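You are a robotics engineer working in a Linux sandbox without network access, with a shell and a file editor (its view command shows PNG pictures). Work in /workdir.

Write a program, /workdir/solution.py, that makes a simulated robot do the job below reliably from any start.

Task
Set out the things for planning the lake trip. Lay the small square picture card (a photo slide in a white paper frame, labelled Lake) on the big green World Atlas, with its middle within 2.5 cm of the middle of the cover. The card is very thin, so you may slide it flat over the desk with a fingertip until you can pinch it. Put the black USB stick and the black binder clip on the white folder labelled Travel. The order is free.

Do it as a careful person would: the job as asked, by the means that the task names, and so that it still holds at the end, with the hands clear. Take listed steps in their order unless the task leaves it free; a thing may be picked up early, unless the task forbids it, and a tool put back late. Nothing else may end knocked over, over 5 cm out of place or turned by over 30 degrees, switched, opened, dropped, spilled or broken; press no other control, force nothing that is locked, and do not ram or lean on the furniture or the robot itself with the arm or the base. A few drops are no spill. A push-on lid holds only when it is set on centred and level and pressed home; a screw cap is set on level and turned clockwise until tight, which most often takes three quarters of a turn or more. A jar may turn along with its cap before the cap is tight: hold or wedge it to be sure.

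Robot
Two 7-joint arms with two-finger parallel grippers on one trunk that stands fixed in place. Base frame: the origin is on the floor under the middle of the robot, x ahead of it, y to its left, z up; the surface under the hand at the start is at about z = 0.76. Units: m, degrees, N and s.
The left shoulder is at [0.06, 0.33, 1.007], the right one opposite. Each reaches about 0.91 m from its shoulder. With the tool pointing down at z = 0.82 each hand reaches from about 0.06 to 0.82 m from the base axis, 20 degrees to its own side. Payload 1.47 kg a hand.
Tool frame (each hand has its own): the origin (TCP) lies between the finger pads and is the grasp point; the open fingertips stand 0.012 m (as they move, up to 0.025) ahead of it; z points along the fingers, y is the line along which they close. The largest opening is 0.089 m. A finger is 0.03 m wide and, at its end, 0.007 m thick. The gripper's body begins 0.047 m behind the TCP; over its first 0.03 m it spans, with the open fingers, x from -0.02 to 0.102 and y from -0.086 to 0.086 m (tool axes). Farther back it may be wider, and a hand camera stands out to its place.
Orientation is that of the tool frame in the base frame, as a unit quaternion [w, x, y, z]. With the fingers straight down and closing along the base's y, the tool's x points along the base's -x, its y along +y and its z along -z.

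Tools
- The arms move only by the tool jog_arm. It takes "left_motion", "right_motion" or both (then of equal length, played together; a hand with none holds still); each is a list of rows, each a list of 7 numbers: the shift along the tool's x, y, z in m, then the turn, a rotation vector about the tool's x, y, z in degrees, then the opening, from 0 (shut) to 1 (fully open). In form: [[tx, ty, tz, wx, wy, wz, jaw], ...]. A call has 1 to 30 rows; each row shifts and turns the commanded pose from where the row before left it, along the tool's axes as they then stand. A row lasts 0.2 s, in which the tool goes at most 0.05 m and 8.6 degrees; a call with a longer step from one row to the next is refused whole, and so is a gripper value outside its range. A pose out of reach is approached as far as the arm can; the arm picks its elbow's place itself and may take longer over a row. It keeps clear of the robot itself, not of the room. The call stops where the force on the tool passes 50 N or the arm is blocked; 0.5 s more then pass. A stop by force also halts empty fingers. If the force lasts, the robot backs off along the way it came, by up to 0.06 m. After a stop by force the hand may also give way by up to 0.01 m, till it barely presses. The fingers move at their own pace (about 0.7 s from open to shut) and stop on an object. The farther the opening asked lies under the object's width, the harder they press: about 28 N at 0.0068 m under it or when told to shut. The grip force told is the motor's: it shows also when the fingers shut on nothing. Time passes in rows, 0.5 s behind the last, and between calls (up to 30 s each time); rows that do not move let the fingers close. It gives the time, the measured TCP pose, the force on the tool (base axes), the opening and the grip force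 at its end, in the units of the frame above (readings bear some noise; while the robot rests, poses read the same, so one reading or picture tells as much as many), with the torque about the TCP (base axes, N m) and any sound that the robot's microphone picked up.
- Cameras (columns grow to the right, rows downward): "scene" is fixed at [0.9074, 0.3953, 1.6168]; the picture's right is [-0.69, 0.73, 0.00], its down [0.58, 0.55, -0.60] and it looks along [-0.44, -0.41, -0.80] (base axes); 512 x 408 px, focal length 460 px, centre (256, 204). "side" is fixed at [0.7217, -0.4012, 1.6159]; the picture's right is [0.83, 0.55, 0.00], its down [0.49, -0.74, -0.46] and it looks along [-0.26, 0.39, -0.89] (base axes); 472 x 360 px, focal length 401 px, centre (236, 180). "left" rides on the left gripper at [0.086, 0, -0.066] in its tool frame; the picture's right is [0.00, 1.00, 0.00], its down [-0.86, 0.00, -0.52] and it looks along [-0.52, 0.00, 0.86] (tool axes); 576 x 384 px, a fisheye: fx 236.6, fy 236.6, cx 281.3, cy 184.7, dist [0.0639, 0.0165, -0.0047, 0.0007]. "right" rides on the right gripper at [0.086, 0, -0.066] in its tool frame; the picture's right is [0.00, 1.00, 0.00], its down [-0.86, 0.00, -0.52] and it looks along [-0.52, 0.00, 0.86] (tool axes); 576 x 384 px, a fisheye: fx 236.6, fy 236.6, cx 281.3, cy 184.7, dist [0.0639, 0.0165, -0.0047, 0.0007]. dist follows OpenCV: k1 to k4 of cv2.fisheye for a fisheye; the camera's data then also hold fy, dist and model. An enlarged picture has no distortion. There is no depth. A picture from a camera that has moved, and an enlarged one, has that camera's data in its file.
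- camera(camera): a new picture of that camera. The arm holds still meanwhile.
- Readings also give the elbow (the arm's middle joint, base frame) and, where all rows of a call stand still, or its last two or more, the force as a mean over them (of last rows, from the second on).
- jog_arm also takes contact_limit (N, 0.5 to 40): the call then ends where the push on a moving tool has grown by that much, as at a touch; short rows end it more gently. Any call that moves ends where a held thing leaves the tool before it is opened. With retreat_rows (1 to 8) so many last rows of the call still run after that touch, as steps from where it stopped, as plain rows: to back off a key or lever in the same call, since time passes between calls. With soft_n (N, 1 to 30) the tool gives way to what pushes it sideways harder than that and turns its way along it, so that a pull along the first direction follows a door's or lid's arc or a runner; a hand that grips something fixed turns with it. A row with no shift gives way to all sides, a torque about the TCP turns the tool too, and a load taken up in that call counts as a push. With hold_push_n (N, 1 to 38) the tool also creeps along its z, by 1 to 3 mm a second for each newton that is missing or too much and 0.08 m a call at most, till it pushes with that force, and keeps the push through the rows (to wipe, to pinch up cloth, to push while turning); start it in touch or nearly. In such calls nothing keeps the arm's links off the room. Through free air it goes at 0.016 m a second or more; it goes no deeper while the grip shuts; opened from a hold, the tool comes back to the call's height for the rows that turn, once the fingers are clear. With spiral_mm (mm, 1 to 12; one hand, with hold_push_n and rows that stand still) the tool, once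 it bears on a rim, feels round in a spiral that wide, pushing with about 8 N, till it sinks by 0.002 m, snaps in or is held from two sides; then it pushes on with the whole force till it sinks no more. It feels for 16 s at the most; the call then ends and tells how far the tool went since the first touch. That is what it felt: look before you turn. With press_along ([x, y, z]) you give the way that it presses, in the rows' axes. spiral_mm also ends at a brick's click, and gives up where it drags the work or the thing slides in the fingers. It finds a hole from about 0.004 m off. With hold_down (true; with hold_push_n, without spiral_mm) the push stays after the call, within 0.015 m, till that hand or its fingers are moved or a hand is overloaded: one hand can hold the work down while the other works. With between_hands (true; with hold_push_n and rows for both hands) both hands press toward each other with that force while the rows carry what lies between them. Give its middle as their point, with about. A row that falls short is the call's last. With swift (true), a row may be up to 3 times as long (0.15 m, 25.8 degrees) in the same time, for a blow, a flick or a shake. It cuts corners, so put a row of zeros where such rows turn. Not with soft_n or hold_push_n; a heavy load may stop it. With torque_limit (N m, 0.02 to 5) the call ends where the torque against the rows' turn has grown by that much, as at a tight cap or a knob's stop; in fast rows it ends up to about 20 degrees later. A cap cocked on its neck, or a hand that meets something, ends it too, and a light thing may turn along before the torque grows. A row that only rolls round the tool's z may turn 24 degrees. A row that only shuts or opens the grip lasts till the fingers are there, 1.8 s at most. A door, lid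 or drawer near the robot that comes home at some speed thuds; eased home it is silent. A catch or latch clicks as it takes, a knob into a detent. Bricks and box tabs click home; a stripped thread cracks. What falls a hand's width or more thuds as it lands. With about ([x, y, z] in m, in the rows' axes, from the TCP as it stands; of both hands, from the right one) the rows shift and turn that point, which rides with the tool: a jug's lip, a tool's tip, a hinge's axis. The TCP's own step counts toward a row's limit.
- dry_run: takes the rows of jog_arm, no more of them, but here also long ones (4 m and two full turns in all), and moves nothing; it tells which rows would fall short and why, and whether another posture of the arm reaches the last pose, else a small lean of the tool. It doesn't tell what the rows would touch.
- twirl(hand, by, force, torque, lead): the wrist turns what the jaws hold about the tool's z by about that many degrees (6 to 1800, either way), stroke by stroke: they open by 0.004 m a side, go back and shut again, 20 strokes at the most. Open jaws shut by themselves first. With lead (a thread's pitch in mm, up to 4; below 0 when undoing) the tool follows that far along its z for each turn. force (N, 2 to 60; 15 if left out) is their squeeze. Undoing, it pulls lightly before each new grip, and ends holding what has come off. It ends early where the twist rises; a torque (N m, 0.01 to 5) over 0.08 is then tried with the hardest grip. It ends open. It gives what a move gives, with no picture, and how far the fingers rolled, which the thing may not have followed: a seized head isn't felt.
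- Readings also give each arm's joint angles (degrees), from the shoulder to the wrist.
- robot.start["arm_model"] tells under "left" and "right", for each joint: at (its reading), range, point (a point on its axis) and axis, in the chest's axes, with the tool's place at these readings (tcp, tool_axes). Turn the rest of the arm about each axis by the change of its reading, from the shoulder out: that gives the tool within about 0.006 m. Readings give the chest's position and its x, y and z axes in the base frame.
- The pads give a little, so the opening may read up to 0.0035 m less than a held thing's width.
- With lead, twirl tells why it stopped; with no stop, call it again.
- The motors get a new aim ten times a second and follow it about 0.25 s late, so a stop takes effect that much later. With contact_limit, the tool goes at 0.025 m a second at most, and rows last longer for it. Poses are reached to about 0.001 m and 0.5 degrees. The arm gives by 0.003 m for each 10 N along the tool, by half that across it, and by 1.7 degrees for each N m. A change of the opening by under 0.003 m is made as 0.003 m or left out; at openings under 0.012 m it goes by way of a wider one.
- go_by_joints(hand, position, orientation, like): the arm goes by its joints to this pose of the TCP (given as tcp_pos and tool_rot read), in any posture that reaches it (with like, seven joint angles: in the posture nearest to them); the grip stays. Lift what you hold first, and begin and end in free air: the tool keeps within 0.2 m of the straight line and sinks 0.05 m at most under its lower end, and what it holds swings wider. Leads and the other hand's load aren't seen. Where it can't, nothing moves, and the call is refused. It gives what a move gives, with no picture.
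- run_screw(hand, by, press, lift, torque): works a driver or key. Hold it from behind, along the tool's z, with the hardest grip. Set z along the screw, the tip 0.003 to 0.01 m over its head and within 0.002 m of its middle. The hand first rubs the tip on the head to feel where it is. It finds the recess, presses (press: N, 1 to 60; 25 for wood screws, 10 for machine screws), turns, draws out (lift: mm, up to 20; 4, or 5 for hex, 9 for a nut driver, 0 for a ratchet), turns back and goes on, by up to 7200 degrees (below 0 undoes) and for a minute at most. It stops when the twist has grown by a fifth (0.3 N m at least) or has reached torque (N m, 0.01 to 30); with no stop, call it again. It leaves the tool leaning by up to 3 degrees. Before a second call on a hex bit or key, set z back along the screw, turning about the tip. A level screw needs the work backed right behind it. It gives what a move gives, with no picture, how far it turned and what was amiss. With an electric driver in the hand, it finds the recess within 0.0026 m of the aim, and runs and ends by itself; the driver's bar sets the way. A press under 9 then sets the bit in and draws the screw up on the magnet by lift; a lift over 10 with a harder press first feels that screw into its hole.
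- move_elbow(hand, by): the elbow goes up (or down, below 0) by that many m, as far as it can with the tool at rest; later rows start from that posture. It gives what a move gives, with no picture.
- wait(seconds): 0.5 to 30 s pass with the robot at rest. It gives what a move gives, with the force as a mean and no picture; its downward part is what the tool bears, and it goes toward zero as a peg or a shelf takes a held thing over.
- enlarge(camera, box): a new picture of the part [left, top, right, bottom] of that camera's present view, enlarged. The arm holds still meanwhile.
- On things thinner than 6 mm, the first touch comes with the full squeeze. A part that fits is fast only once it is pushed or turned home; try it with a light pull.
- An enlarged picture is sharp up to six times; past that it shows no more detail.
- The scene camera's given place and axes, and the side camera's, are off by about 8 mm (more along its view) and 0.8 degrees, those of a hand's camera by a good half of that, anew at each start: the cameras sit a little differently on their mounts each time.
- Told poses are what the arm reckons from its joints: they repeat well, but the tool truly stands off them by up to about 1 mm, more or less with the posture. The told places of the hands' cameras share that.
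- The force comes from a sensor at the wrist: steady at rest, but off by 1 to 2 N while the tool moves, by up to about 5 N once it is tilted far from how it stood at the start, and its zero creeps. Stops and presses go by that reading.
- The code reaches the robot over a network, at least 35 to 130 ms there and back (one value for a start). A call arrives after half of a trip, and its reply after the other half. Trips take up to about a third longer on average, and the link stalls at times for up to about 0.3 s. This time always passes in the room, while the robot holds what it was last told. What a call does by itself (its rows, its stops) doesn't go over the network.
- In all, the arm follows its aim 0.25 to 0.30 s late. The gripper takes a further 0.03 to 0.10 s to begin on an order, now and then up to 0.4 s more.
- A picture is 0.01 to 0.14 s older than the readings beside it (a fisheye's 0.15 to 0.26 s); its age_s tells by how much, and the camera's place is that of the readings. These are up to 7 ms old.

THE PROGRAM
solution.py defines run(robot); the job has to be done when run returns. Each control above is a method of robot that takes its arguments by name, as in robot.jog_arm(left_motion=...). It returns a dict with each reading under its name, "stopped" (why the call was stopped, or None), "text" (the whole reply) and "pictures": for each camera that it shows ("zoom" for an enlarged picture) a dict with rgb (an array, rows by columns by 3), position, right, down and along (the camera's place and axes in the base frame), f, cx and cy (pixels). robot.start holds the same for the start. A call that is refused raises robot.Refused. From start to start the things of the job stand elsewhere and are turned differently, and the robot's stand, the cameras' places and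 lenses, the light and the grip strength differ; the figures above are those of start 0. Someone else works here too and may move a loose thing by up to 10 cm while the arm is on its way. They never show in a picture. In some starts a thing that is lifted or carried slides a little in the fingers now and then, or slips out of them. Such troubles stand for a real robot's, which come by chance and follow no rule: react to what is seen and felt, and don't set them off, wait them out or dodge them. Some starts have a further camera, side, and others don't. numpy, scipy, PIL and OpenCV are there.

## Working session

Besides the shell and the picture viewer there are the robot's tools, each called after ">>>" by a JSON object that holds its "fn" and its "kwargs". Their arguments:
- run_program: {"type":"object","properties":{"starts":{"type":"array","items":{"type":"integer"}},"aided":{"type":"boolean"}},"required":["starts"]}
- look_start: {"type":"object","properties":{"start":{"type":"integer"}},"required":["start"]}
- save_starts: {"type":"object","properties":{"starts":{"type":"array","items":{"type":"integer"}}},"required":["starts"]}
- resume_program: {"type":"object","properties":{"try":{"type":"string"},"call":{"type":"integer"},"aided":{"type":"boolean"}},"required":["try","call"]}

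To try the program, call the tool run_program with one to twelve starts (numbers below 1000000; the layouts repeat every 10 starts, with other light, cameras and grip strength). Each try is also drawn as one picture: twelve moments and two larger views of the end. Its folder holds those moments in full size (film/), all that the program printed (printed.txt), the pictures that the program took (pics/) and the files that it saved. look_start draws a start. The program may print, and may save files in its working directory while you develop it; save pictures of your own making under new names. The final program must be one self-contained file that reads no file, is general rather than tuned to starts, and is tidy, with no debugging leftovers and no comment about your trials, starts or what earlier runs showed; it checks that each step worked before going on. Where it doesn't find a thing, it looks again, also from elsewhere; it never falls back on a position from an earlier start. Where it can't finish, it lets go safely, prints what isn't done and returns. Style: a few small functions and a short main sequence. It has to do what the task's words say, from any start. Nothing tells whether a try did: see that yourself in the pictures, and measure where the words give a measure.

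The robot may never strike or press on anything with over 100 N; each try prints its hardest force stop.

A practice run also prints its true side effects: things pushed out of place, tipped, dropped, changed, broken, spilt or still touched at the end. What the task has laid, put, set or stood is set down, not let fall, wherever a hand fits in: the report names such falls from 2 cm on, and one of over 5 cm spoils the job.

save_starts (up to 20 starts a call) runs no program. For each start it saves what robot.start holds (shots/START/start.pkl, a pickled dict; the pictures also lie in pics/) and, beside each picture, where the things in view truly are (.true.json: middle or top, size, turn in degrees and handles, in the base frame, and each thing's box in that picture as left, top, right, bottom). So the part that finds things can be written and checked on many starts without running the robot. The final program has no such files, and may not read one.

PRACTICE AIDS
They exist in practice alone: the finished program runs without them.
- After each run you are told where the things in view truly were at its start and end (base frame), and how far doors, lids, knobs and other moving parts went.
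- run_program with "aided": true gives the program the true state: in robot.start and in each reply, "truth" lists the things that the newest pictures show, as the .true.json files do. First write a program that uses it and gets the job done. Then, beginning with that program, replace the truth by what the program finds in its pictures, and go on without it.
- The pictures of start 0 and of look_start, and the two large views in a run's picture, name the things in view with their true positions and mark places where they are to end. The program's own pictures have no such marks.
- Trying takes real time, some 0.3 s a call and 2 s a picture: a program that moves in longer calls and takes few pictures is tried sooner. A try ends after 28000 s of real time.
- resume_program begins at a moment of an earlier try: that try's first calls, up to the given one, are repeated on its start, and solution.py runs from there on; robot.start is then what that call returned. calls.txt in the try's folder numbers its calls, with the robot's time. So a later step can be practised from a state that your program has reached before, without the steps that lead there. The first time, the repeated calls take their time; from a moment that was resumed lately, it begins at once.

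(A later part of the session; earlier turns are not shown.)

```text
truly, at the end (base frame, m): photo slide middle [0.496, 0.021, 0.761], turned 60.0 degrees; book middle [0.42, -0.22, 0.777], turned -90.0 degrees; usb stick middle [0.617, -0.356, 0.764], turned 153.0 degrees; file folder middle [0.65, 0.202, 0.798], turned 58.0 degrees; binder clip middle [0.608, -0.253, 0.768], turned -23.0 degrees; lid middle [0.675, -0.07, 0.844], turned -90.0 degrees; lid middle [0.64, -0.13, 0.799], turned -90.0 degrees; vitamin bottle middle [0.675, -0.07, 0.804], turned -90.0 degrees; stapled report middle [0.6, 0.22, 0.773], turned -70.0 degrees; file folder middle [0.61, 0.226, 0.781], turned 14.0 degrees; balm jar middle [0.64, -0.13, 0.781], turned -90.0 degrees; file folder middle [0.57, 0.25, 0.764], turned -30.0 degrees; stapled report middle [0.64, 0.22, 0.79], turned -30.0 degrees; letter middle [0.51, -0.545, 0.787], its own corners [[0.373, -0.468, 0.79], [0.401, -0.655, 0.77], [0.647, -0.622, 0.789], [0.618, -0.435, 0.766]], 100% lying open; stapled manual middle [0.525, -0.51, 0.763], turned -82.0 degrees; keyboard tray middle [0.512, -0.193, 0.663], slid to 0.0 (shut 0.0, open 0.28)
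truly, parts that move: keyboard tray slides from 0 (shut) to 280 (open) mm: 0 at the start, 0 to 0 on the way, 0 at the end; monitor power key slides from 0 (shut) to 3 (open) mm: -0 at the start, -0 to -0 on the way, -0 at the end; telephone talk key slides from 0 (shut) to 3 (open) mm: -0 at the start, -0 to -0 on the way, -0 at the end
 0.6162 -0.3572  0.89  ] err=[-0.8 -1.2  0. ] rot=0.0 F=[ 0.3 -0.1  0.1] w=0.089 g=0.0 q=[-128.  -45.  108.  100.   45.   70.  149.] stop=None
 t=14.4 right p=[ 0.6177 -0.3556  0.8907] err=[0.7 0.4 0.7] rot=0.1 F=[ 0.5 -0.3  0.1] w=0.0528 g=0.0 q=[-126.  -48.  105.   99.   49.   72.  167.] stop=None
 t=17.1 right p=[ 0.6167 -0.3568  0.8396] err=[-0.3 -0.8 -0.4] rot=0.1 F=[ 0.  -0.3  0. ] w=0.0528 g=0.2 q=[-128.  -51.  110.  102.   53.   67.  165.] stop=None
 t=19.8 right p=[ 0.6176 -0.356   0.9303] err=[0.6 0.  0.3] rot=0.5 F=[ 0.2 -0.5  0.2] w=0.089 g=0.0 q=[-126.  -45.  103.   96.   45.   76.  170.] stop=None
 t=21.0 right p=[ 0.6072 -0.2531  0.9294] err=[-0.8 -0.1 -0.6] rot=0.4 F=[ 0.6 -0.5  0.2] w=0.089 g=0.0 q=[-115.  -42.  105.   98.   42.   74.  161.] stop=None
 t=23.3 right p=[ 0.6082 -0.2526  0.8905] err=[0.2 0.4 0.5] rot=0.4 F=[ 0.  -0.2  0.1] w=0.089 g=0.0 q=[-116.  -45.  108.  101.   46.   70.  159.] stop=None
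 t=27.0 right p=[ 0.6082 -0.2526  0.8893] err=[ 0.2  0.4 -0.7] rot=0.4 F=[-0.2 -0.8  0.1] w=0.0528 g=0.0 q=[-122.  -36.  119.  102.   35.   64.   98.] stop=None
 t=29.6 right p=[ 0.6075 -0.2537  0.8396] err=[-0.5 -0.7 -0.4] rot=0.2 F=[ 0.4 -0.4  0.2] w=0.0528 g=0.1 q=[-123.  -40.  122.  104.   40.   59.   95.] stop=None
 t=32.1 right p=[ 0.6084 -0.253   0.9307] err=[0.4 0.  0.7] rot=0.2 F=[ 0.5 -0.2  0.2] w=0.089 g=0.0 q=[-120.  -33.  116.   99.   32.   69.  100.] stop=None
 t=34.6 right p=[ 0.4189 -0.348   1.03  ] err=[-1.1  2.   0. ] rot=0.5 F=[0.2 0.  0.3] w=0.089 g=0.1 q=[-72. -43.  51. 127.  32.  85. 147.] stop=None
 t=37.3 left p=[0.6198 0.2216 1.0505] err=[-0.2  1.6  0.5] rot=0.1 F=[-0.1  0.  -0.1] w=0.089 g=0.0 q=[  13.   19.   -3.   79.    1.   82. -170.] stop=None
 t=40.1 left p=[0.5213 0.0701 1.0299] err=[ 1.3  0.1 -0.1] rot=0.3 F=[0.2 0.1 0.4] w=0.089 g=0.1 q=[  25.   10.    5.   94.   -1.   76. -150.] stop=None
 t=42.9 left p=[0.5464 0.0211 0.8906] err=[ 0.4  0.1 -0.4] rot=0.3 F=[-0.2 -0.3 -0.3] w=0.089 g=0.1 q=[  27.   24.    7.   97.   -3.   58. -145.] stop=None
 t=47.6 left p=[0.5032 0.0493 0.8904] err=[-0.5646 -0.6778 -0.6   ] rot=0.3 F=[ 0.  -0.3  0.1] w=0.089 g=0.0 q=[ 34.  15.  -2. 111.   1.  54. -73.] stop=None
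 t=50.7 left p=[0.4959 0.0211 0.9801] err=[-0.1  0.1 -0.9] rot=0.1 F=[-0.1  0.2  0. ] w=0.089 g=0.0 q=[  32.   12.    4.  100.   -1.   68. -109.] stop=None
 t=53.5 left p=[0.4347 0.0303 0.9008] err=[-0.3  0.3  0.8] rot=0.3 F=[ 0.1 -0.1  0.1] w=0.089 g=0.1 q=[  30.    6.    8.  121.   -1.   53. -141.] stop=None

start 23: the program ran to its end; ended at 53 s after 47 calls; force stops 0; side effects: none; picture: runs/010_start23/film.png
truly, at the start (base frame, m): photo slide middle [0.48, 0.011, 0.761], turned -13.0 degrees; book middle [0.47, -0.22, 0.777], turned -90.0 degrees; usb stick middle [0.668, -0.306, 0.764], turned 67.0 degrees; file folder middle [0.7, 0.202, 0.798], turned 58.0 degrees; binder clip middle [0.672, -0.205, 0.768], turned -32.0 degrees; letter middle [0.56, -0.545, 0.787], its own corners [[0.423, -0.468, 0.79], [0.451, -0.655, 0.77], [0.697, -0.622, 0.789], [0.668, -0.435, 0.766]], 100% lying open; stapled manual middle [0.575, -0.51, 0.763], turned -82.0 degrees; monitor middle [0.85, -0.315, 0.975], turned -88.0 degrees; lid middle [0.725, -0.07, 0.844], turned -90.0 degrees; stapled report middle [0.65, 0.22, 0.773], turned -70.0 degrees; lid middle [0.69, -0.13, 0.799], turned -90.0 degrees; file folder middle [0.62, 0.25, 0.764], turned -30.0 degrees; file folder middle [0.66, 0.226, 0.781], turned 14.0 degrees; stapled report middle [0.69, 0.22, 0.79], turned -30.0 degrees
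truly, at the end (base frame, m): photo slide middle [0.48, 0.011, 0.761], turned -13.0 degrees; book middle [0.47, -0.22, 0.777], turned -90.0 degrees; usb stick middle [0.668, -0.306, 0.764], turned 67.0 degrees; file folder middle [0.7, 0.202, 0.798], turned 58.0 degrees; binder clip middle [0.672, -0.205, 0.768], turned -32.0 degrees; lid middle [0.725, -0.07, 0.844], turned -90.0 degrees; lid middle [0.69, -0.13, 0.799], turned -90.0 degrees; vitamin bottle middle [0.725, -0.07, 0.804], turned -90.0 degrees; stapled report middle [0.65, 0.22, 0.773], turned -70.0 degrees; file folder middle [0.66, 0.226, 0.781], turned 14.0 degrees; balm jar middle [0.69, -0.13, 0.781], turned -90.0 degrees; file folder middle [0.62, 0.25, 0.764], turned -30.0 degrees; stapled report middle [0.69, 0.22, 0.79], turned -30.0 degrees; lid middle [0.82, -0.01, 0.879], turned -90.0 degrees; letter middle [0.56, -0.545, 0.787], its own corners [[0.423, -0.468, 0.79], [0.451, -0.655, 0.77], [0.697, -0.622, 0.789], [0.668, -0.435, 0.766]], 100% lying open; stapled manual middle [0.575, -0.51, 0.763], turned -82.0 degrees
truly, parts that move: computer eject key slides from 0 (shut) to 3 (open) mm: -0 at the start, -0 to -0 on the way, -0 at the end; computer backup key slides from 0 (shut) to 3 (open) mm: -0 at the start, -0 to -0 on the way, -0 at the end; monitor power key slides from 0 (shut) to 3 (open) mm: -0 at the start, -0 to -0 on the way, -0 at the end
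err=[ 0.4 -1.  -1.6] rot=0.0 F=[-0.1 -0.1  0.1] w=0.0888 g=0.0 q=[ 139.  -49. -117.   85.  -45.   73. -153.] stop=None
 t=15.7 right p=[ 0.6683 -0.3069  0.8894] err=[ 0.3 -0.9 -0.6] rot=33.2 F=[-0.2 -0.1 -0.2] w=0.0529 g=0.0 q=[ 135.  -84.  -77.   82.  -85.  104. -176.] stop=None
 t=16.5 right p=[ 0.6685 -0.3068  0.8894] err=[ 0.5 -0.8 49.4] rot=33.3 F=[ 0.   0.  -0.2] w=0.0529 g=0.1 q=[ 135.  -84.  -77.   82.  -85.  104. -175.] stop=None
 t=19.0 right p=[ 0.6685 -0.3067  0.8894] err=[  0.5  -0.7 -40.6] rot=33.3 F=[-0.1  0.  -0.1] w=0.0888 g=0.1 q=[ 135.  -84.  -77.   82.  -85.  104. -175.] stop=None
 t=20.9 right p=[ 0.672  -0.2051  0.9304] err=[ 0.  -0.1  0.4] rot=0.2 F=[ 0.1 -0.3  0. ] w=0.0888 g=0.0 q=[ 149.  -78.  -77.   73.  -82.  105. -136.] stop=None
 t=23.2 right p=[ 0.6715 -0.205   0.8897] err=[-0.5  0.  -0.3] rot=0.3 F=[ 0.1 -0.2  0.1] w=0.0888 g=0.0 q=[ 147.  -81.  -80.   78.  -84.  102. -134.] stop=None
 t=26.4 right p=[ 0.6717 -0.2047  0.8899] err=[-0.3  0.3 -0.1] rot=16.9 F=[0. 0. 0.] w=0.0529 g=0.1 q=[ 148.  -87.  -74.   78.  -90.  106. -175.] stop=None
 t=27.2 right p=[ 0.6719 -0.205   0.89  ] err=[-0.1  0.  50. ] rot=17.0 F=[0.2 0.3 0.1] w=0.0529 g=0.1 q=[ 148.  -87.  -74.   78.  -90.  106. -175.] stop=None
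 t=29.2 right p=[ 0.6719 -0.2049  0.89  ] err=[ -0.1   0.1 -40. ] rot=17.0 F=[0.2 0.2 0.1] w=0.0888 g=0.1 q=[ 148.  -87.  -74.   78.  -90.  106. -175.] stop=None
 t=31.6 right p=[ 0.4203 -0.3513  1.0306] err=[ 0.3 -1.3  0.6] rot=0.3 F=[-0.1  0.   0.1] w=0.0888 g=0.1 q=[ 106.  -87.  -47.  121.  -62.  124. -123.] stop=None
 t=34.2 left p=[0.6202 0.2203 1.05  ] err=[0.2 0.3 0. ] rot=0.2 F=[0. 0. 0.] w=0.0888 g=0.1 q=[  25.   20.  -18.   79.    6.   82. -173.] stop=None
 t=37.8 left p=[0.5215 0.0702 1.0292] err=[ 1.5  0.2 -0.8] rot=0.4 F=[-0.1  0.   0. ] w=0.0888 g=0.1 q=[  38.   10.   -9.   94.    1.   76. -151.] stop=None
 t=41.1 left p=[0.5293 0.0106 0.8923] err=[-0.7 -0.4  1.3] rot=0.5 F=[ 0.1 -0.1  0. ] w=0.0888 g=0.1 q=[  42.   23.   -9.   99.    4.   58. -148.] stop=None
 t=45.0 left p=[0.4874 0.0399 0.8909] err=[-0.3646 -0.0778 -0.1   ] rot=0.4 F=[ 0.2  0.  -0.1] w=0.0888 g=0.0 q=[ 50.  14. -17. 114.   5.  53. -75.] stop=None
 t=48.5 left p=[0.4801 0.0107 0.9798] err=[ 0.1 -0.3 -1.2] rot=0.4 F=[0.1 0.1 0.1] w=0.0888 g=0.1 q=[  48.   11.  -11.  102.    2.   68. -109.] stop=None
 t=51.3 left p=[0.4845 0.0294 0.9   ] err=[-0.5 -0.6  0. ] rot=0.5 F=[ 0.1 -0.1  0.2] w=0.0888 g=0.1 q=[  47.   14.  -13.  111.    3.   56. -147.] stop=None

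start 24: the program ran to its end; ended at 52 s after 47 calls; force stops 0; side effects: none; picture: runs/010_start24/film.png
truly, at the start (base frame, m): photo slide middle [0.342, 0.011, 0.761], turned 32.0 degrees; book middle [0.42, -0.22, 0.777], turned -90.0 degrees; usb stick middle [0.62, -0.373, 0.764], turned -175.0 degrees; file folder middle [0.65, 0.202, 0.798], turned 58.0 degrees; binder clip middle [0.623, -0.282, 0.768], turned -156.0 degrees; lid middle [0.675, -0.07, 0.844], turned -90.0 degrees; letter middle [0.51, -0.545, 0.787], its own corners [[0.373, -0.468, 0.79], [0.401, -0.655, 0.77], [0.647, -0.622, 0.789], [0.618, -0.435, 0.766]], 100% lying open; stapled manual middle [0.525, -0.51, 0.763], turned -82.0 degrees; monitor middle [0.8, -0.315, 0.975], turned -88.0 degrees; lid middle [0.64, -0.13, 0.799], turned -90.0 degrees; vitamin bottle middle [0.675, -0.07, 0.804], turned -90.0 degrees; stapled report middle [0.6, 0.22, 0.773], turned -70.0 degrees; file folder middle [0.61, 0.226, 0.781], turned 14.0 degrees; file folder middle [0.57, 0.25, 0.764], turned -30.0 degrees; balm jar middle [0.64, -0.13, 0.781], turned -90.0 degrees; stapled report middle [0.64, 0.22, 0.79], turned -30.0 degrees
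truly, at the end (base frame, m): photo slide middle [0.342, 0.011, 0.761], turned 32.0 degrees; book middle [0.42, -0.22, 0.777], turned -90.0 degrees; usb stick middle [0.62, -0.373, 0.764], turned -175.0 degrees; file folder middle [0.65, 0.202, 0.798], turned 58.0 degrees; binder clip middle [0.623, -0.282, 0.768], turned -156.0 degrees; lid middle [0.675, -0.07, 0.844], turned -90.0 degrees; lid middle [0.64, -0.13, 0.799], turned -90.0 degrees; vitamin bottle middle [0.675, -0.07, 0.804], turned -90.0 degrees; stapled report middle [0.6, 0.22, 0.773], turned -70.0 degrees; balm jar middle [0.64, -0.13, 0.781], turned -90.0 degrees; file folder middle [0.61, 0.226, 0.781], turned 14.0 degrees; file folder middle [0.57, 0.25, 0.764], turned -30.0 degrees; stapled report middle [0.64, 0.22, 0.79], turned -30.0 degrees; letter middle [0.51, -0.545, 0.787], its own corners [[0.373, -0.468, 0.79], [0.401, -0.655, 0.77], [0.647, -0.622, 0.789], [0.618, -0.435, 0.766]], 100% lying open; stapled manual middle [0.525, -0.51, 0.763], turned -82.0 degrees; lid middle [0.77, -0.01, 0.879], turned -90.0 degrees
truly, parts that move: computer eject key slides from 0 (shut) to 3 (open) mm: -0 at the start, -0 to -0 on the way, -0 at the end; computer backup key slides from 0 (shut) to 3 (open) mm: -0 at the start, -0 to -0 on the way, -0 at the end; monitor power key slides from 0 (shut) to 3 (open) mm: -0 at the start, -0 to -0 on the way, -0 at the end; keyboard print key slides from 0 (shut) to 3 (open) mm: -0 at the start, -0 to -0 on the way, -0 at the end; keyboard enter key slides from 0 (shut) to 3 (open) mm: -0 at the start, -0 to -0 on the way, -0 at the end; telephone talk key slides from 0 (shut) to 3 (open) mm: -0 at the start, -0 to -0 on the way, -0 at the end
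0.3745  0.8899] err=[-0.4 -1.5 -0.1] rot=0.0 F=[ 0.  -0.2  0. ] w=0.0887 g=0.1 q=[ -32.   25.   32.  101.  -15.   58. -174.] stop=None
 t=15.7 right p=[ 0.6203 -0.373   0.8899] err=[ 0.3  0.  -0.1] rot=0.1 F=[ 0.  -0.3 -0.1] w=0.0528 g=0.1 q=[ -40.   28.   42.  101.  -21.   60. -175.] stop=None
 t=18.3 right p=[ 0.6198 -0.373   0.8403] err=[-0.2  0.   0.3] rot=0.1 F=[ 0.  -0.1  0. ] w=0.0528 g=0.1 q=[ -39.   32.   40.  104.  -25.   54. -173.] stop=None
 t=20.7 right p=[ 0.6198 -0.3739  0.9297] err=[-0.2 -0.9 -0.3] rot=0.2 F=[-0.1 -0.2 -0.5] w=0.0887 g=0.0 q=[ -45.   27.   48.   98.  -21.   65. -175.] stop=None
 t=22.1 right p=[ 0.6236 -0.2814  0.9304] err=[0.6 0.6 0.4] rot=0.2 F=[-0.1  0.  -0.1] w=0.0887 g=0.1 q=[ -35.   28.   48.   96.  -22.   66. -161.] stop=None
 t=24.3 right p=[ 0.6223 -0.282   0.8896] err=[-0.7  0.  -0.4] rot=0.1 F=[ 0.1 -0.2 -0.1] w=0.0887 g=0.1 q=[ -34.   30.   46.  100.  -24.   61. -159.] stop=None
 t=26.8 right p=[ 0.6232 -0.2817  0.8901] err=[0.2 0.3 0.1] rot=0.2 F=[ 0.  -0.2 -0.1] w=0.0528 g=0.1 q=[ -31.   29.   42.  100.  -22.   60. -141.] stop=None
 t=29.5 right p=[ 0.6232 -0.2818  0.8393] err=[ 0.2  0.2 -0.7] rot=0.2 F=[ 0.2 -0.3 -0.2] w=0.0528 g=0.0 q=[ -29.   33.   40.  103.  -26.   54. -139.] stop=None
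 t=31.9 right p=[ 0.6233 -0.2822  0.9302] err=[ 0.3 -0.2  0.2] rot=0.3 F=[ 0.  -0.2  0. ] w=0.0887 g=0.0 q=[ -31.   26.   44.   97.  -19.   65. -142.] stop=None
 t=34.2 right p=[ 0.42   -0.3507  1.03  ] err=[ 0.  -0.7  0. ] rot=0.4 F=[ 0.1 -0.2 -0.4] w=0.0887 g=0.1 q=[  22.  -25.  -21.  129.   -8.   75. -175.] stop=None
 t=36.0 left p=[0.6203 0.2201 1.0512] err=[0.3 0.1 1.2] rot=0.2 F=[-0.3  0.   0.1] w=0.0887 g=0.1 q=[  21.   19.  -12.   79.    4.   82. -171.] stop=None
 t=38.8 left p=[0.521  0.0711 1.0305] err=[1.  1.1 0.5] rot=0.3 F=[ 0.2  0.2 -0.4] w=0.0887 g=0.1 q=[  33.   10.   -4.   94.    1.   76. -151.] stop=None
 t=41.7 left p=[0.3927 0.0111 0.8906] err=[ 0.7  0.1 -0.4] rot=0.2 F=[ 0.3  0.  -0.1] w=0.0887 g=0.1 q=[  40.    4.    4.  126.   -0.   50. -136.] stop=None
 t=45.5 left p=[0.3493 0.0398 0.8905] err=[-0.4646 -0.1778 -0.5   ] rot=0.6 F=[0.1 0.  0.2] w=0.0887 g=0.1 q=[ 39.  -6.   6. 137.   0.  49. -60.] stop=None
 t=48.3 left p=[0.3423 0.0113 0.9813] err=[0.3 0.3 0.3] rot=0.3 F=[ 0.2 -0.3  0. ] w=0.0887 g=0.0 q=[ 43.  -9.   5. 124.   1.  65. -98.] stop=None
 t=51.1 left p=[0.4351 0.0301 0.9004] err=[0.1 0.1 0.4] rot=0.3 F=[ 0.1 -0.4  0.1] w=0.0887 g=0.0 q=[  38.    6.    0.  121.    0.   53. -142.] stop=None

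start 25: the program ran to its end; ended at 48 s after 47 calls; force stops 0; side effects: none; picture: runs/010_start25/film.png
truly, at the start (base frame, m): photo slide middle [0.455, 0.007, 0.761], turned 42.0 degrees; book middle [0.42, -0.22, 0.777], turned -90.0 degrees; usb stick middle [0.63, -0.354, 0.764], turned 107.0 degrees; file folder middle [0.65, 0.202, 0.798], turned 58.0 degrees; binder clip middle [0.62, -0.22, 0.768], turned -70.0 degrees; stapled report middle [0.6, 0.22, 0.773], turned -70.0 degrees; file folder middle [0.61, 0.226, 0.781], turned 14.0 degrees; file folder middle [0.57, 0.25, 0.764], turned -30.0 degrees; stapled report middle [0.64, 0.22, 0.79], turned -30.0 degrees; lid middle [0.675, -0.07, 0.844], turned -90.0 degrees; vitamin bottle middle [0.675, -0.07, 0.804], turned -90.0 degrees; lid middle [0.77, -0.01, 0.879], turned -90.0 degrees; lid middle [0.64, -0.13, 0.799], turned -90.0 degrees; balm jar middle [0.64, -0.13, 0.781], turned -90.0 degrees; monitor middle [0.8, -0.315, 0.975], turned -88.0 degrees; ink bottle middle [0.77, -0.01, 0.821], turned -90.0 degrees
truly, at the end (base frame, m): photo slide middle [0.455, 0.007, 0.761], turned 42.0 degrees; book middle [0.42, -0.22, 0.777], turned -90.0 degrees; usb stick middle [0.63, -0.354, 0.764], turned 107.0 degrees; file folder middle [0.65, 0.202, 0.798], turned 58.0 degrees; binder clip middle [0.62, -0.22, 0.768], turned -70.0 degrees; lid middle [0.675, -0.07, 0.844], turned -90.0 degrees; lid middle [0.64, -0.13, 0.799], turned -90.0 degrees; vitamin bottle middle [0.675, -0.07, 0.804], turned -90.0 degrees; stapled report middle [0.6, 0.22, 0.773], turned -70.0 degrees; balm jar middle [0.64, -0.13, 0.781], turned -90.0 degrees; file folder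 middle [0.61, 0.226, 0.781], turned 14.0 degrees; file folder middle [0.57, 0.25, 0.764], turned -30.0 degrees; stapled report middle [0.64, 0.22, 0.79], turned -30.0 degrees; letter middle [0.51, -0.545, 0.787], its own corners [[0.373, -0.468, 0.79], [0.401, -0.655, 0.77], [0.647, -0.622, 0.789], [0.618, -0.435, 0.766]], 100% lying open; stapled manual middle [0.525, -0.51, 0.763], turned -82.0 degrees; lid middle [0.77, -0.01, 0.879], turned -90.0 degrees
truly, parts that move: computer eject key slides from 0 (shut) to 3 (open) mm: -0 at the start, -0 to -0 on the way, -0 at the end; computer backup key slides from 0 (shut) to 3 (open) mm: -0 at the start, -0 to -0 on the way, -0 at the end; monitor power key slides from 0 (shut) to 3 (open) mm: -0 at the start, -0 to -0 on the way, -0 at the end; telephone talk key slides from 0 (shut) to 3 (open) mm: -0 at the start, -0 to -0 on the way, -0 at the end
 -2.2 -0.5] rot=0.4 F=[ 0.1 -0.1  0.1] w=0.0888 g=0.1 q=[ 130.  -38. -120.   97.  -36.   66. -160.] stop=None
 t=12.4 right p=[ 0.6296 -0.3545  0.8907] err=[-0.4 -0.5  0.7] rot=0.0 F=[-0.1 -0.2  0. ] w=0.0528 g=0.1 q=[ 133.  -36. -124.   98.  -32.   64. -142.] stop=None
 t=15.1 right p=[ 0.6308 -0.3529  0.8391] err=[ 0.8  1.1 -0.9] rot=0.1 F=[ 0.  -0.3 -0.1] w=0.0528 g=0.0 q=[ 135.  -40. -128.  100.  -36.   58. -140.] stop=None
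 t=17.4 right p=[ 0.6287 -0.3548  0.9293] err=[-1.3 -0.8 -0.7] rot=0.1 F=[ 0.3 -0.5 -0.4] w=0.0888 g=0.0 q=[ 131.  -33. -122.   95.  -30.   69. -143.] stop=None
 t=18.8 right p=[ 0.6217 -0.2198  0.9294] err=[ 1.7  0.2 -0.6] rot=0.6 F=[ 0.3 -0.3 -0.8] w=0.0888 g=0.1 q=[ 144.  -36. -119.   94.  -33.   70. -148.] stop=None
 t=21.1 right p=[ 0.6192 -0.2197  0.89  ] err=[-0.8  0.3  0. ] rot=0.5 F=[ 0.  -0.1  0.2] w=0.0888 g=0.0 q=[ 144.  -39. -120.   97.  -36.   66. -146.] stop=None
 t=23.6 right p=[ 0.6203 -0.2203  0.89  ] err=[ 0.3 -0.3  0. ] rot=0.4 F=[ 0.1 -0.2 -0.2] w=0.0528 g=0.1 q=[ 142.  -40. -117.   97.  -39.   67. -165.] stop=None
 t=26.1 right p=[ 0.6193 -0.2187  0.8398] err=[-0.7  1.3 -0.2] rot=0.3 F=[ 0.  -0.4 -0.2] w=0.0528 g=0.1 q=[ 144.  -44. -121.  100.  -42.   61. -162.] stop=None
 t=28.5 right p=[ 0.6203 -0.2203  0.9302] err=[ 0.3 -0.3  0.2] rot=0.3 F=[ 0.   0.1 -0.3] w=0.0888 g=0.0 q=[ 142.  -38. -115.   93.  -36.   72. -166.] stop=None
 t=30.5 right p=[ 0.4198 -0.3498  1.0294] err=[-0.2  0.2 -0.6] rot=0.4 F=[ 0.1 -0.3 -0.6] w=0.0888 g=0.0 q=[  66.  -43.  -51.  127.  -32.   84. -153.] stop=None
 t=32.3 left p=[0.6208 0.2197 1.0514] err=[ 0.8 -0.3  1.4] rot=0.1 F=[-0.1  0.1  0.6] w=0.0888 g=0.0 q=[  23.   20.  -15.   78.    5.   83. -172.] stop=None
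 t=35.0 left p=[0.5207 0.0706 1.0308] err=[0.7 0.6 0.8] rot=0.2 F=[ 0.1 -0.1  0.2] w=0.0888 g=0.0 q=[  35.   10.   -6.   94.    1.   76. -151.] stop=None
 t=37.6 left p=[0.5053 0.0065 0.8915] err=[ 0.3 -0.5  0.5] rot=0.0 F=[ 0.1 -0.4  0.5] w=0.0888 g=0.0 q=[  41.   20.   -6.  104.    2.   56. -146.] stop=None
 t=41.3 left p=[0.463  0.0371 0.8905] err=[ 0.2354  1.1222 -0.5   ] rot=0.2 F=[-0.4  0.1  0.1] w=0.0888 g=0.0 q=[ 48.  10. -12. 118.   3.  52. -71.] stop=None
 t=44.0 left p=[0.4542 0.0063 0.9813] err=[-0.8 -0.7  0.3] rot=0.6 F=[ 0.   0.2 -0.3] w=0.0888 g=0.0 q=[  46.    8.   -7.  105.    1.   68. -106.] stop=None
 t=46.7 left p=[0.4355 0.0295 0.9003] err=[ 0.5 -0.5  0.3] rot=0.5 F=[-0.1 -0.2  0.4] w=0.0888 g=0.1 q=[  43.    6.   -5.  121.    1.   52. -142.] stop=None

start 26: the program ran to its end; ended at 55 s after 47 calls; force stops 0; side effects: none; picture: runs/010_start26/film.png
truly, at the start (base frame, m): photo slide middle [0.496, 0.108, 0.761], turned -125.0 degrees; book middle [0.47, -0.12, 0.777], turned -90.0 degrees; usb stick middle [0.694, -0.144, 0.764], turned -53.0 degrees; file folder middle [0.7, 0.302, 0.798], turned 58.0 degrees; binder clip middle [0.656, 0.07, 0.768], turned -77.0 degrees; file folder middle [0.62, 0.35, 0.764], turned -30.0 degrees; stapled report middle [0.65, 0.32, 0.773], turned -70.0 degrees; file folder middle [0.66, 0.326, 0.781], turned 14.0 degrees; stapled report middle [0.69, 0.32, 0.79], turned -30.0 degrees; lid middle [0.69, -0.03, 0.799], turned -90.0 degrees; lid middle [0.725, 0.03, 0.844], turned -90.0 degrees; balm jar middle [0.69, -0.03, 0.781], turned -90.0 degrees; monitor middle [0.85, -0.215, 0.975], turned -88.0 degrees; vitamin bottle middle [0.725, 0.03, 0.804], turned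 -90.0 degrees; lid middle [0.82, 0.09, 0.879], turned -90.0 degrees; stapled manual middle [0.575, -0.41, 0.763], turned -82.0 degrees
truly, at the end (base frame, m): photo slide middle [0.496, 0.108, 0.761], turned -125.0 degrees; book middle [0.47, -0.12, 0.777], turned -90.0 degrees; usb stick middle [0.694, -0.144, 0.764], turned -53.0 degrees; file folder middle [0.7, 0.302, 0.798], turned 58.0 degrees; binder clip middle [0.656, 0.07, 0.768], turned -77.0 degrees; lid middle [0.725, 0.03, 0.844], turned -90.0 degrees; lid middle [0.69, -0.03, 0.799], turned -90.0 degrees; vitamin bottle middle [0.725, 0.03, 0.804], turned -90.0 degrees; stapled report middle [0.65, 0.32, 0.773], turned -70.0 degrees; file folder middle [0.66, 0.326, 0.781], turned 14.0 degrees; balm jar middle [0.69, -0.03, 0.781], turned -90.0 degrees; file folder middle [0.62, 0.35, 0.764], turned -30.0 degrees; letter middle [0.56, -0.445, 0.787], its own corners [[0.423, -0.368, 0.79], [0.451, -0.555, 0.77], [0.697, -0.522, 0.789], [0.668, -0.335, 0.766]], 100% lying open; stapled report middle [0.69, 0.32, 0.79], turned -30.0 degrees; stapled manual middle [0.575, -0.41, 0.763], turned -82.0 degrees; lid middle [0.82, 0.09, 0.879], turned -90.0 degrees
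truly, parts that move: monitor power key slides from 0 (shut) to 3 (open) mm: -0 at the start, -0 to -0 on the way, -0 at the end; keyboard enter key slides from 0 (shut) to 3 (open) mm: -0 at the start, -0 to -0 on the way, -0 at the end; keyboard print key slides from 0 (shut) to 3 (open) mm: -0 at the start, -0 to -0 on the way, -0 at the end
 p=[ 0.6942 -0.1458  0.8882] err=[ 0.2 -1.8 -1.8] rot=0.0 F=[ 0.4 -0.2  0.1] w=0.0889 g=0.1 q=[  18.   43.   -2.   69.    2.   69. -165.] stop=None
 t=14.2 right p=[ 0.6939 -0.1442  0.8898] err=[-0.1 -0.2 -0.2] rot=0.3 F=[ 0.4 -0.3  0. ] w=0.0526 g=0.0 q=[  20.   43.   -5.   68.    4.   69. -145.] stop=None
 t=16.8 right p=[ 0.6946 -0.1436  0.8403] err=[0.6 0.4 0.3] rot=0.4 F=[0.3 0.  0.3] w=0.0526 g=0.1 q=[  20.   46.   -6.   72.    5.   63. -147.] stop=None
 t=19.3 right p=[ 0.6932 -0.1446  0.929 ] err=[-0.8 -0.6 -1. ] rot=0.2 F=[ 0.4 -0.1 -0.5] w=0.0889 g=0.0 q=[  20.   41.   -6.   64.    4.   74. -145.] stop=None
 t=22.5 right p=[ 0.4208 -0.3492  1.0312] err=[0.8 0.8 1.2] rot=0.3 F=[ 0.4 -0.2  0.1] w=0.0889 g=0.0 q=[  21.  -24.  -20.  128.   -8.   75. -175.] stop=None
 t=24.6 left p=[0.6205 0.2206 1.0484] err=[ 0.5  0.6 -1.6] rot=0.4 F=[-0.3  0.2 -0.9] w=0.0889 g=0.1 q=[  34.   22.  -30.   78.   11.   83. -176.] stop=None
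 t=27.5 left p=[0.521  0.07   1.0306] err=[1.  0.  0.6] rot=0.3 F=[-0.1  0.5 -0.6] w=0.0889 g=0.0 q=[  49.   11.  -22.   94.    4.   76. -153.] stop=None
 t=31.2 left p=[0.6564 0.0707 0.9316] err=[0.4 0.7 1.6] rot=0.5 F=[ 0.2  0.2 -0.2] w=0.0889 g=0.0 q=[  37.   40.  -22.   68.   14.   74. -164.] stop=None
 t=33.5 left p=[0.6549 0.0694 0.8894] err=[-1.1 -0.6 -0.6] rot=0.4 F=[-0.3  0.9 -0.6] w=0.0889 g=0.1 q=[  37.   41.  -21.   73.   15.   68. -164.] stop=None
 t=36.7 left p=[0.6565 0.0708 0.8885] err=[ 0.5  0.8 -1.5] rot=0.3 F=[ 0.3  0.2 -0.6] w=0.0526 g=0.0 q=[  38.   42.  -22.   72.   16.   69. -152.] stop=None
 t=39.3 left p=[0.6558 0.07   0.8404] err=[-0.2  0.   0.4] rot=0.3 F=[ 0.   0.2 -0.4] w=0.0526 g=0.1 q=[  39.   45.  -23.   76.   18.   63. -153.] stop=None
 t=41.8 left p=[0.6552 0.0695 0.9288] err=[-0.8 -0.5 -1.2] rot=0.5 F=[ 0.   0.  -1.2] w=0.0889 g=0.0 q=[  38.   40.  -23.   69.   15.   74. -150.] stop=None
 t=43.4 left p=[0.5466 0.1084 0.8919] err=[0.6 0.4 0.9] rot=0.3 F=[ 0.2  0.4 -0.5] w=0.0889 g=0.1 q=[  47.   18.  -25.  109.    9.   55. -162.] stop=None
 t=47.3 left p=[0.5036 0.1369 0.8908] err=[-0.1646 -0.0778 -0.2   ] rot=0.2 F=[-0.2  0.  -0.3] w=0.0889 g=0.0 q=[ 58.   9. -35. 121.   7.  52. -87.] stop=None
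 t=50.4 left p=[0.496  0.1079 0.9809] err=[ 0.  -0.1 -0.1] rot=0.1 F=[-0.1 -0.4 -0.8] w=0.0889 g=0.1 q=[  56.    4.  -30.  111.    2.   66. -120.] stop=None
 t=53.3 left p=[0.4856 0.1302 0.9002] err=[0.6 0.2 0.2] rot=0.4 F=[ 0.  -0.1 -0.3] w=0.0889 g=0.1 q=[  53.    5.  -28.  123.    3.   53. -158.] stop=None

start 27: the program ran to its end; ended at 49 s after 47 calls; force stops 0; side effects: none; picture: runs/010_start27/film.png
truly, at the start (base frame, m): photo slide middle [0.608, 0.008, 0.761], turned -6.0 degrees; book middle [0.47, -0.22, 0.777], turned -90.0 degrees; usb stick middle [0.709, -0.266, 0.764], turned 78.0 degrees; file folder middle [0.7, 0.202, 0.798], turned 58.0 degrees; binder clip middle [0.672, -0.193, 0.768], turned -124.0 degrees; stapled report middle [0.65, 0.22, 0.773], turned -70.0 degrees; file folder middle [0.62, 0.25, 0.764], turned -30.0 degrees; file folder middle [0.66, 0.226, 0.781], turned 14.0 degrees; stapled report middle [0.69, 0.22, 0.79], turned -30.0 degrees; lid middle [0.725, -0.07, 0.844], turned -90.0 degrees; vitamin bottle middle [0.725, -0.07, 0.804], turned -90.0 degrees; lid middle [0.69, -0.13, 0.799], turned -90.0 degrees; balm jar middle [0.69, -0.13, 0.781], turned -90.0 degrees; lid middle [0.82, -0.01, 0.879], turned -90.0 degrees; ink bottle middle [0.82, -0.01, 0.821], turned -90.0 degrees; monitor middle [0.85, -0.315, 0.975], turned -88.0 degrees
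truly, at the end (base frame, m): photo slide middle [0.608, 0.008, 0.761], turned -6.0 degrees; book middle [0.47, -0.22, 0.777], turned -90.0 degrees; usb stick middle [0.709, -0.266, 0.764], turned 78.0 degrees; file folder middle [0.7, 0.202, 0.798], turned 58.0 degrees; binder clip middle [0.672, -0.193, 0.768], turned -124.0 degrees; lid middle [0.725, -0.07, 0.844], turned -90.0 degrees; lid middle [0.69, -0.13, 0.799], turned -90.0 degrees; vitamin bottle middle [0.725, -0.07, 0.804], turned -90.0 degrees; stapled report middle [0.65, 0.22, 0.773], turned -70.0 degrees; balm jar middle [0.69, -0.13, 0.781], turned -90.0 degrees; file folder middle [0.66, 0.226, 0.781], turned 14.0 degrees; file folder middle [0.62, 0.25, 0.764], turned -30.0 degrees; stapled report middle [0.69, 0.22, 0.79], turned -30.0 degrees; lid middle [0.82, -0.01, 0.879], turned -90.0 degrees; letter middle [0.56, -0.545, 0.787], its own corners [[0.423, -0.468, 0.79], [0.451, -0.655, 0.77], [0.697, -0.622, 0.789], [0.668, -0.435, 0.766]], 100% lying open; ink bottle middle [0.82, -0.01, 0.821], turned -90.0 degrees
truly, parts that move: computer eject key slides from 0 (shut) to 3 (open) mm: -0 at the start, -0 to -0 on the way, -0 at the end; computer backup key slides from 0 (shut) to 3 (open) mm: -0 at the start, -0 to -0 on the way, -0 at the end; monitor power key slides from 0 (shut) to 3 (open) mm: -0 at the start, -0 to -0 on the way, -0 at the end
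 -0.3 -0.5] rot=0.1 F=[-0.2  0.   0. ] w=0.0888 g=0.0 q=[ 155.  -52. -128.   70.  -40.   76. -155.] stop=None
 t=14.0 right p=[ 0.7087 -0.2665  0.8896] err=[-0.3 -0.5 -0.4] rot=46.8 F=[-0.3 -0.1 -0.2] w=0.0529 g=0.1 q=[ 148.  -83.  -78.   67.  -89.  104. -176.] stop=None
 t=14.8 right p=[ 0.7086 -0.2659  0.8897] err=[-0.4  0.1 49.7] rot=46.8 F=[0. 0. 0.] w=0.0529 g=0.1 q=[ 148.  -83.  -78.   67.  -89.  104. -176.] stop=None
 t=16.7 right p=[ 0.7086 -0.2659  0.8896] err=[ -0.4   0.1 -40.4] rot=46.8 F=[-0.2 -0.1  0. ] w=0.0888 g=0.1 q=[ 148.  -83.  -78.   67.  -89.  104. -176.] stop=None
 t=18.1 right p=[ 0.672  -0.1933  0.9293] err=[ 0.  -0.3 -0.7] rot=0.4 F=[-0.1  0.2  0. ] w=0.0888 g=0.0 q=[ 151.  -80.  -75.   73.  -85.  107. -134.] stop=None
 t=20.2 right p=[ 0.6712 -0.1926  0.8896] err=[-0.8  0.4 -0.4] rot=0.5 F=[-0.1 -0.2  0.1] w=0.0888 g=0.0 q=[ 149.  -84.  -77.   76.  -86.  104. -133.] stop=None
 t=22.6 right p=[ 0.6724 -0.1927  0.8906] err=[0.4 0.3 0.6] rot=0.3 F=[-0.1 -0.1  0. ] w=0.0529 g=0.0 q=[ 149.  -84.  -77.   76.  -87.  104. -114.] stop=None
 t=25.2 right p=[ 0.6723 -0.1931  0.8392] err=[ 0.3 -0.1 -0.8] rot=0.2 F=[-0.1 -0.1  0.2] w=0.0529 g=0.0 q=[ 148.  -87.  -81.   79.  -89.   99. -113.] stop=None
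 t=27.5 right p=[ 0.672  -0.1941  0.9294] err=[ 0.  -1.1 -0.6] rot=0.3 F=[ 0.  -0.3  0. ] w=0.0888 g=0.1 q=[ 150.  -80.  -76.   73.  -85.  106. -114.] stop=None
 t=29.7 right p=[ 0.4202 -0.3506  1.0301] err=[ 0.2 -0.6  0.1] rot=0.4 F=[-0.1 -0.1  0. ] w=0.0888 g=0.0 q=[ 107.  -88.  -47.  122.  -62.  124. -122.] stop=None
 t=31.6 left p=[0.6195 0.2205 1.0491] err=[-0.5  0.5 -0.9] rot=0.1 F=[-0.1  0.3 -0.5] w=0.0888 g=0.1 q=[  19.   19.  -10.   79.    3.   82. -171.] stop=None
 t=34.3 left p=[0.5198 0.0702 1.0306] err=[-0.2  0.2  0.6] rot=0.3 F=[-0.1  0.2  0.3] w=0.0888 g=0.2 q=[  31.   10.   -1.   95.    0.   76. -150.] stop=None
 t=38.0 left p=[0.6574 0.0082 0.8913] err=[-0.6  0.2  0.3] rot=0.3 F=[-0.1  0.1 -0.1] w=0.0888 g=0.0 q=[  30.   48.   -2.   59.    2.   73. -153.] stop=None
 t=41.7 left p=[0.6156 0.0368 0.8912] err=[-0.1646 -0.1778  0.2   ] rot=0.2 F=[ 0.4  0.1 -0.1] w=0.0888 g=0.0 q=[ 40.  36. -16.  81.  10.  65. -83.] stop=None
 t=45.4 left p=[0.6078 0.0084 0.9802] err=[-0.2  0.4 -0.8] rot=0.4 F=[-0.3  0.2 -0.3] w=0.0888 g=0.1 q=[  36.   34.   -8.   68.    4.   78. -117.] stop=None
 t=48.1 left p=[0.4844 0.0303 0.8998] err=[-0.6  0.3 -0.2] rot=0.2 F=[-0.1  0.5 -0.2] w=0.0888 g=0.0 q=[  36.   13.   -1.  112.    0.   55. -145.] stop=None

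start 28: the program ran to its end; ended at 51 s after 47 calls; force stops 0; side effects: none; picture: runs/010_start28/film.png
truly, at the start (base frame, m): photo slide middle [0.402, 0.008, 0.761], turned -153.0 degrees; book middle [0.47, -0.22, 0.777], turned -90.0 degrees; usb stick middle [0.713, -0.347, 0.764], turned -78.0 degrees; file folder middle [0.7, 0.202, 0.798], turned 58.0 degrees; binder clip middle [0.67, -0.22, 0.768], turned -70.0 degrees; file folder middle [0.62, 0.25, 0.764], turned -30.0 degrees; stapled report middle [0.65, 0.22, 0.773], turned -70.0 degrees; file folder middle [0.66, 0.226, 0.781], turned 14.0 degrees; letter middle [0.56, -0.545, 0.787], its own corners [[0.423, -0.468, 0.79], [0.451, -0.655, 0.77], [0.697, -0.622, 0.789], [0.668, -0.435, 0.766]], 100% lying open; stapled report middle [0.69, 0.22, 0.79], turned -30.0 degrees; stapled manual middle [0.575, -0.51, 0.763], turned -82.0 degrees; lid middle [0.69, -0.13, 0.799], turned -90.0 degrees
truly, at the end (base frame, m): photo slide middle [0.402, 0.008, 0.761], turned -153.0 degrees; book middle [0.47, -0.22, 0.777], turned -90.0 degrees; usb stick middle [0.713, -0.347, 0.764], turned -78.0 degrees; file folder middle [0.7, 0.202, 0.798], turned 58.0 degrees; binder clip middle [0.67, -0.22, 0.768], turned -70.0 degrees; lid middle [0.725, -0.07, 0.844], turned -90.0 degrees; lid middle [0.69, -0.13, 0.799], turned -90.0 degrees; vitamin bottle middle [0.725, -0.07, 0.804], turned -90.0 degrees; stapled report middle [0.65, 0.22, 0.773], turned -70.0 degrees; balm jar middle [0.69, -0.13, 0.781], turned -90.0 degrees; file folder middle [0.66, 0.226, 0.781], turned 14.0 degrees; file folder middle [0.62, 0.25, 0.764], turned -30.0 degrees; stapled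 report middle [0.69, 0.22, 0.79], turned -30.0 degrees; lid middle [0.82, -0.01, 0.879], turned -90.0 degrees; letter middle [0.56, -0.545, 0.787], its own corners [[0.423, -0.468, 0.79], [0.451, -0.655, 0.77], [0.697, -0.622, 0.789], [0.668, -0.435, 0.766]], 100% lying open; ink bottle middle [0.82, -0.01, 0.821], turned -90.0 degrees
truly, parts that move: computer eject key slides from 0 (shut) to 3 (open) mm: -0 at the start, -0 to -0 on the way, -0 at the end; computer backup key slides from 0 (shut) to 3 (open) mm: -0 at the start, -0 to -0 on the way, -0 at the end; monitor power key slides from 0 (shut) to 3 (open) mm: -0 at the start, -0 to -0 on the way, -0 at the end
=[-0.6 -1.   0.1] rot=0.1 F=[0.2 0.2 0.1] w=0.0889 g=0.1 q=[ 148.  -53. -127.   70.  -41.   77. -162.] stop=None
 t=13.6 right p=[ 0.713  -0.3464  0.8892] err=[ 0.   0.6 -0.8] rot=0.3 F=[-0.2  0.   0.2] w=0.0528 g=0.0 q=[ 148.  -52. -129.   70.  -39.   76. -142.] stop=None
 t=16.1 right p=[ 0.7128 -0.3467  0.8396] err=[-0.2  0.3 -0.4] rot=0.3 F=[-0.1  0.2  0.3] w=0.0528 g=0.1 q=[ 148.  -55. -131.   73.  -41.   70. -142.] stop=None
 t=18.6 right p=[ 0.7129 -0.3472  0.9293] err=[-0.1 -0.2 -0.7] rot=0.2 F=[-0.1  0.2 -0.1] w=0.0889 g=0.0 q=[ 150.  -50. -129.   66.  -37.   80. -144.] stop=None
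 t=19.9 right p=[ 0.6699 -0.221   0.9308] err=[-0.1 -1.   0.8] rot=0.5 F=[ 0.2 -0.5 -0.1] w=0.0889 g=0.1 q=[ 152.  -45. -122.   79.  -38.   77. -149.] stop=None
 t=22.2 right p=[ 0.6691 -0.2187  0.8896] err=[-0.9  1.3 -0.4] rot=0.5 F=[-0.1  0.4 -0.1] w=0.0889 g=0.1 q=[ 152.  -48. -123.   82.  -41.   73. -148.] stop=None
 t=24.7 right p=[ 0.6703 -0.2209  0.8896] err=[ 0.3 -0.9 -0.4] rot=0.3 F=[ 0.1 -0.1 -0.1] w=0.0528 g=0.0 q=[ 150.  -50. -119.   82.  -44.   74. -166.] stop=None
 t=27.3 right p=[ 0.6699 -0.2199  0.8399] err=[-0.1  0.1 -0.1] rot=0.3 F=[0.1 0.  0.3] w=0.0528 g=0.2 q=[ 150.  -54. -121.   84.  -48.   70. -164.] stop=None
 t=29.8 right p=[ 0.6695 -0.2198  0.9293] err=[-0.5  0.2 -0.7] rot=0.2 F=[-0.1  0.1  0.1] w=0.0889 g=0.1 q=[ 150.  -48. -116.   79.  -43.   79. -167.] stop=None
 t=32.1 right p=[ 0.4193 -0.3492  1.0304] err=[-0.7  0.8  0.4] rot=0.3 F=[-0.2  0.   0.2] w=0.0889 g=0.1 q=[  66.  -44.  -51.  127.  -32.   85. -152.] stop=None
 t=33.9 left p=[0.62   0.2202 1.0507] err=[0.  0.2 0.7] rot=0.3 F=[-0.1 -0.2  0.2] w=0.0889 g=0.0 q=[  34.   21.  -30.   79.   10.   83. -175.] stop=None
 t=36.7 left p=[0.5198 0.0701 1.0298] err=[-0.2  0.1 -0.2] rot=0.4 F=[-0.3  0.   0. ] w=0.0889 g=0.0 q=[  49.   11.  -22.   94.    4.   76. -153.] stop=None
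 t=39.5 left p=[0.4515 0.0075 0.8913] err=[-0.5 -0.5  0.3] rot=0.3 F=[-0.1  0.1  0.2] w=0.0889 g=0.1 q=[  54.   12.  -15.  115.    4.   53. -144.] stop=None
 t=43.3 left p=[0.4107 0.0368 0.8909] err=[ 0.9354 -0.1778 -0.1   ] rot=0.2 F=[-0.2 -0.3  0.2] w=0.0889 g=0.1 q=[ 62.   3. -22. 127.   2.  50. -67.] stop=None
 t=46.2 left p=[0.4017 0.0082 0.9815] err=[-0.3  0.2  0.5] rot=0.3 F=[-0.2  0.1  0.2] w=0.0889 g=0.1 q=[  62.   -1.  -19.  116.   -0.   65. -101.] stop=None
 t=49.2 left p=[0.4853 0.0295 0.9001] err=[ 0.3 -0.5  0.1] rot=0.3 F=[-0.1  0.1  0. ] w=0.0889 g=0.1 q=[  58.   15.  -24.  111.    7.   56. -150.] stop=None

start 29: the program ran to its end; ended at 55 s after 47 calls; force stops 0; side effects: none; picture: runs/010_start29/film.png
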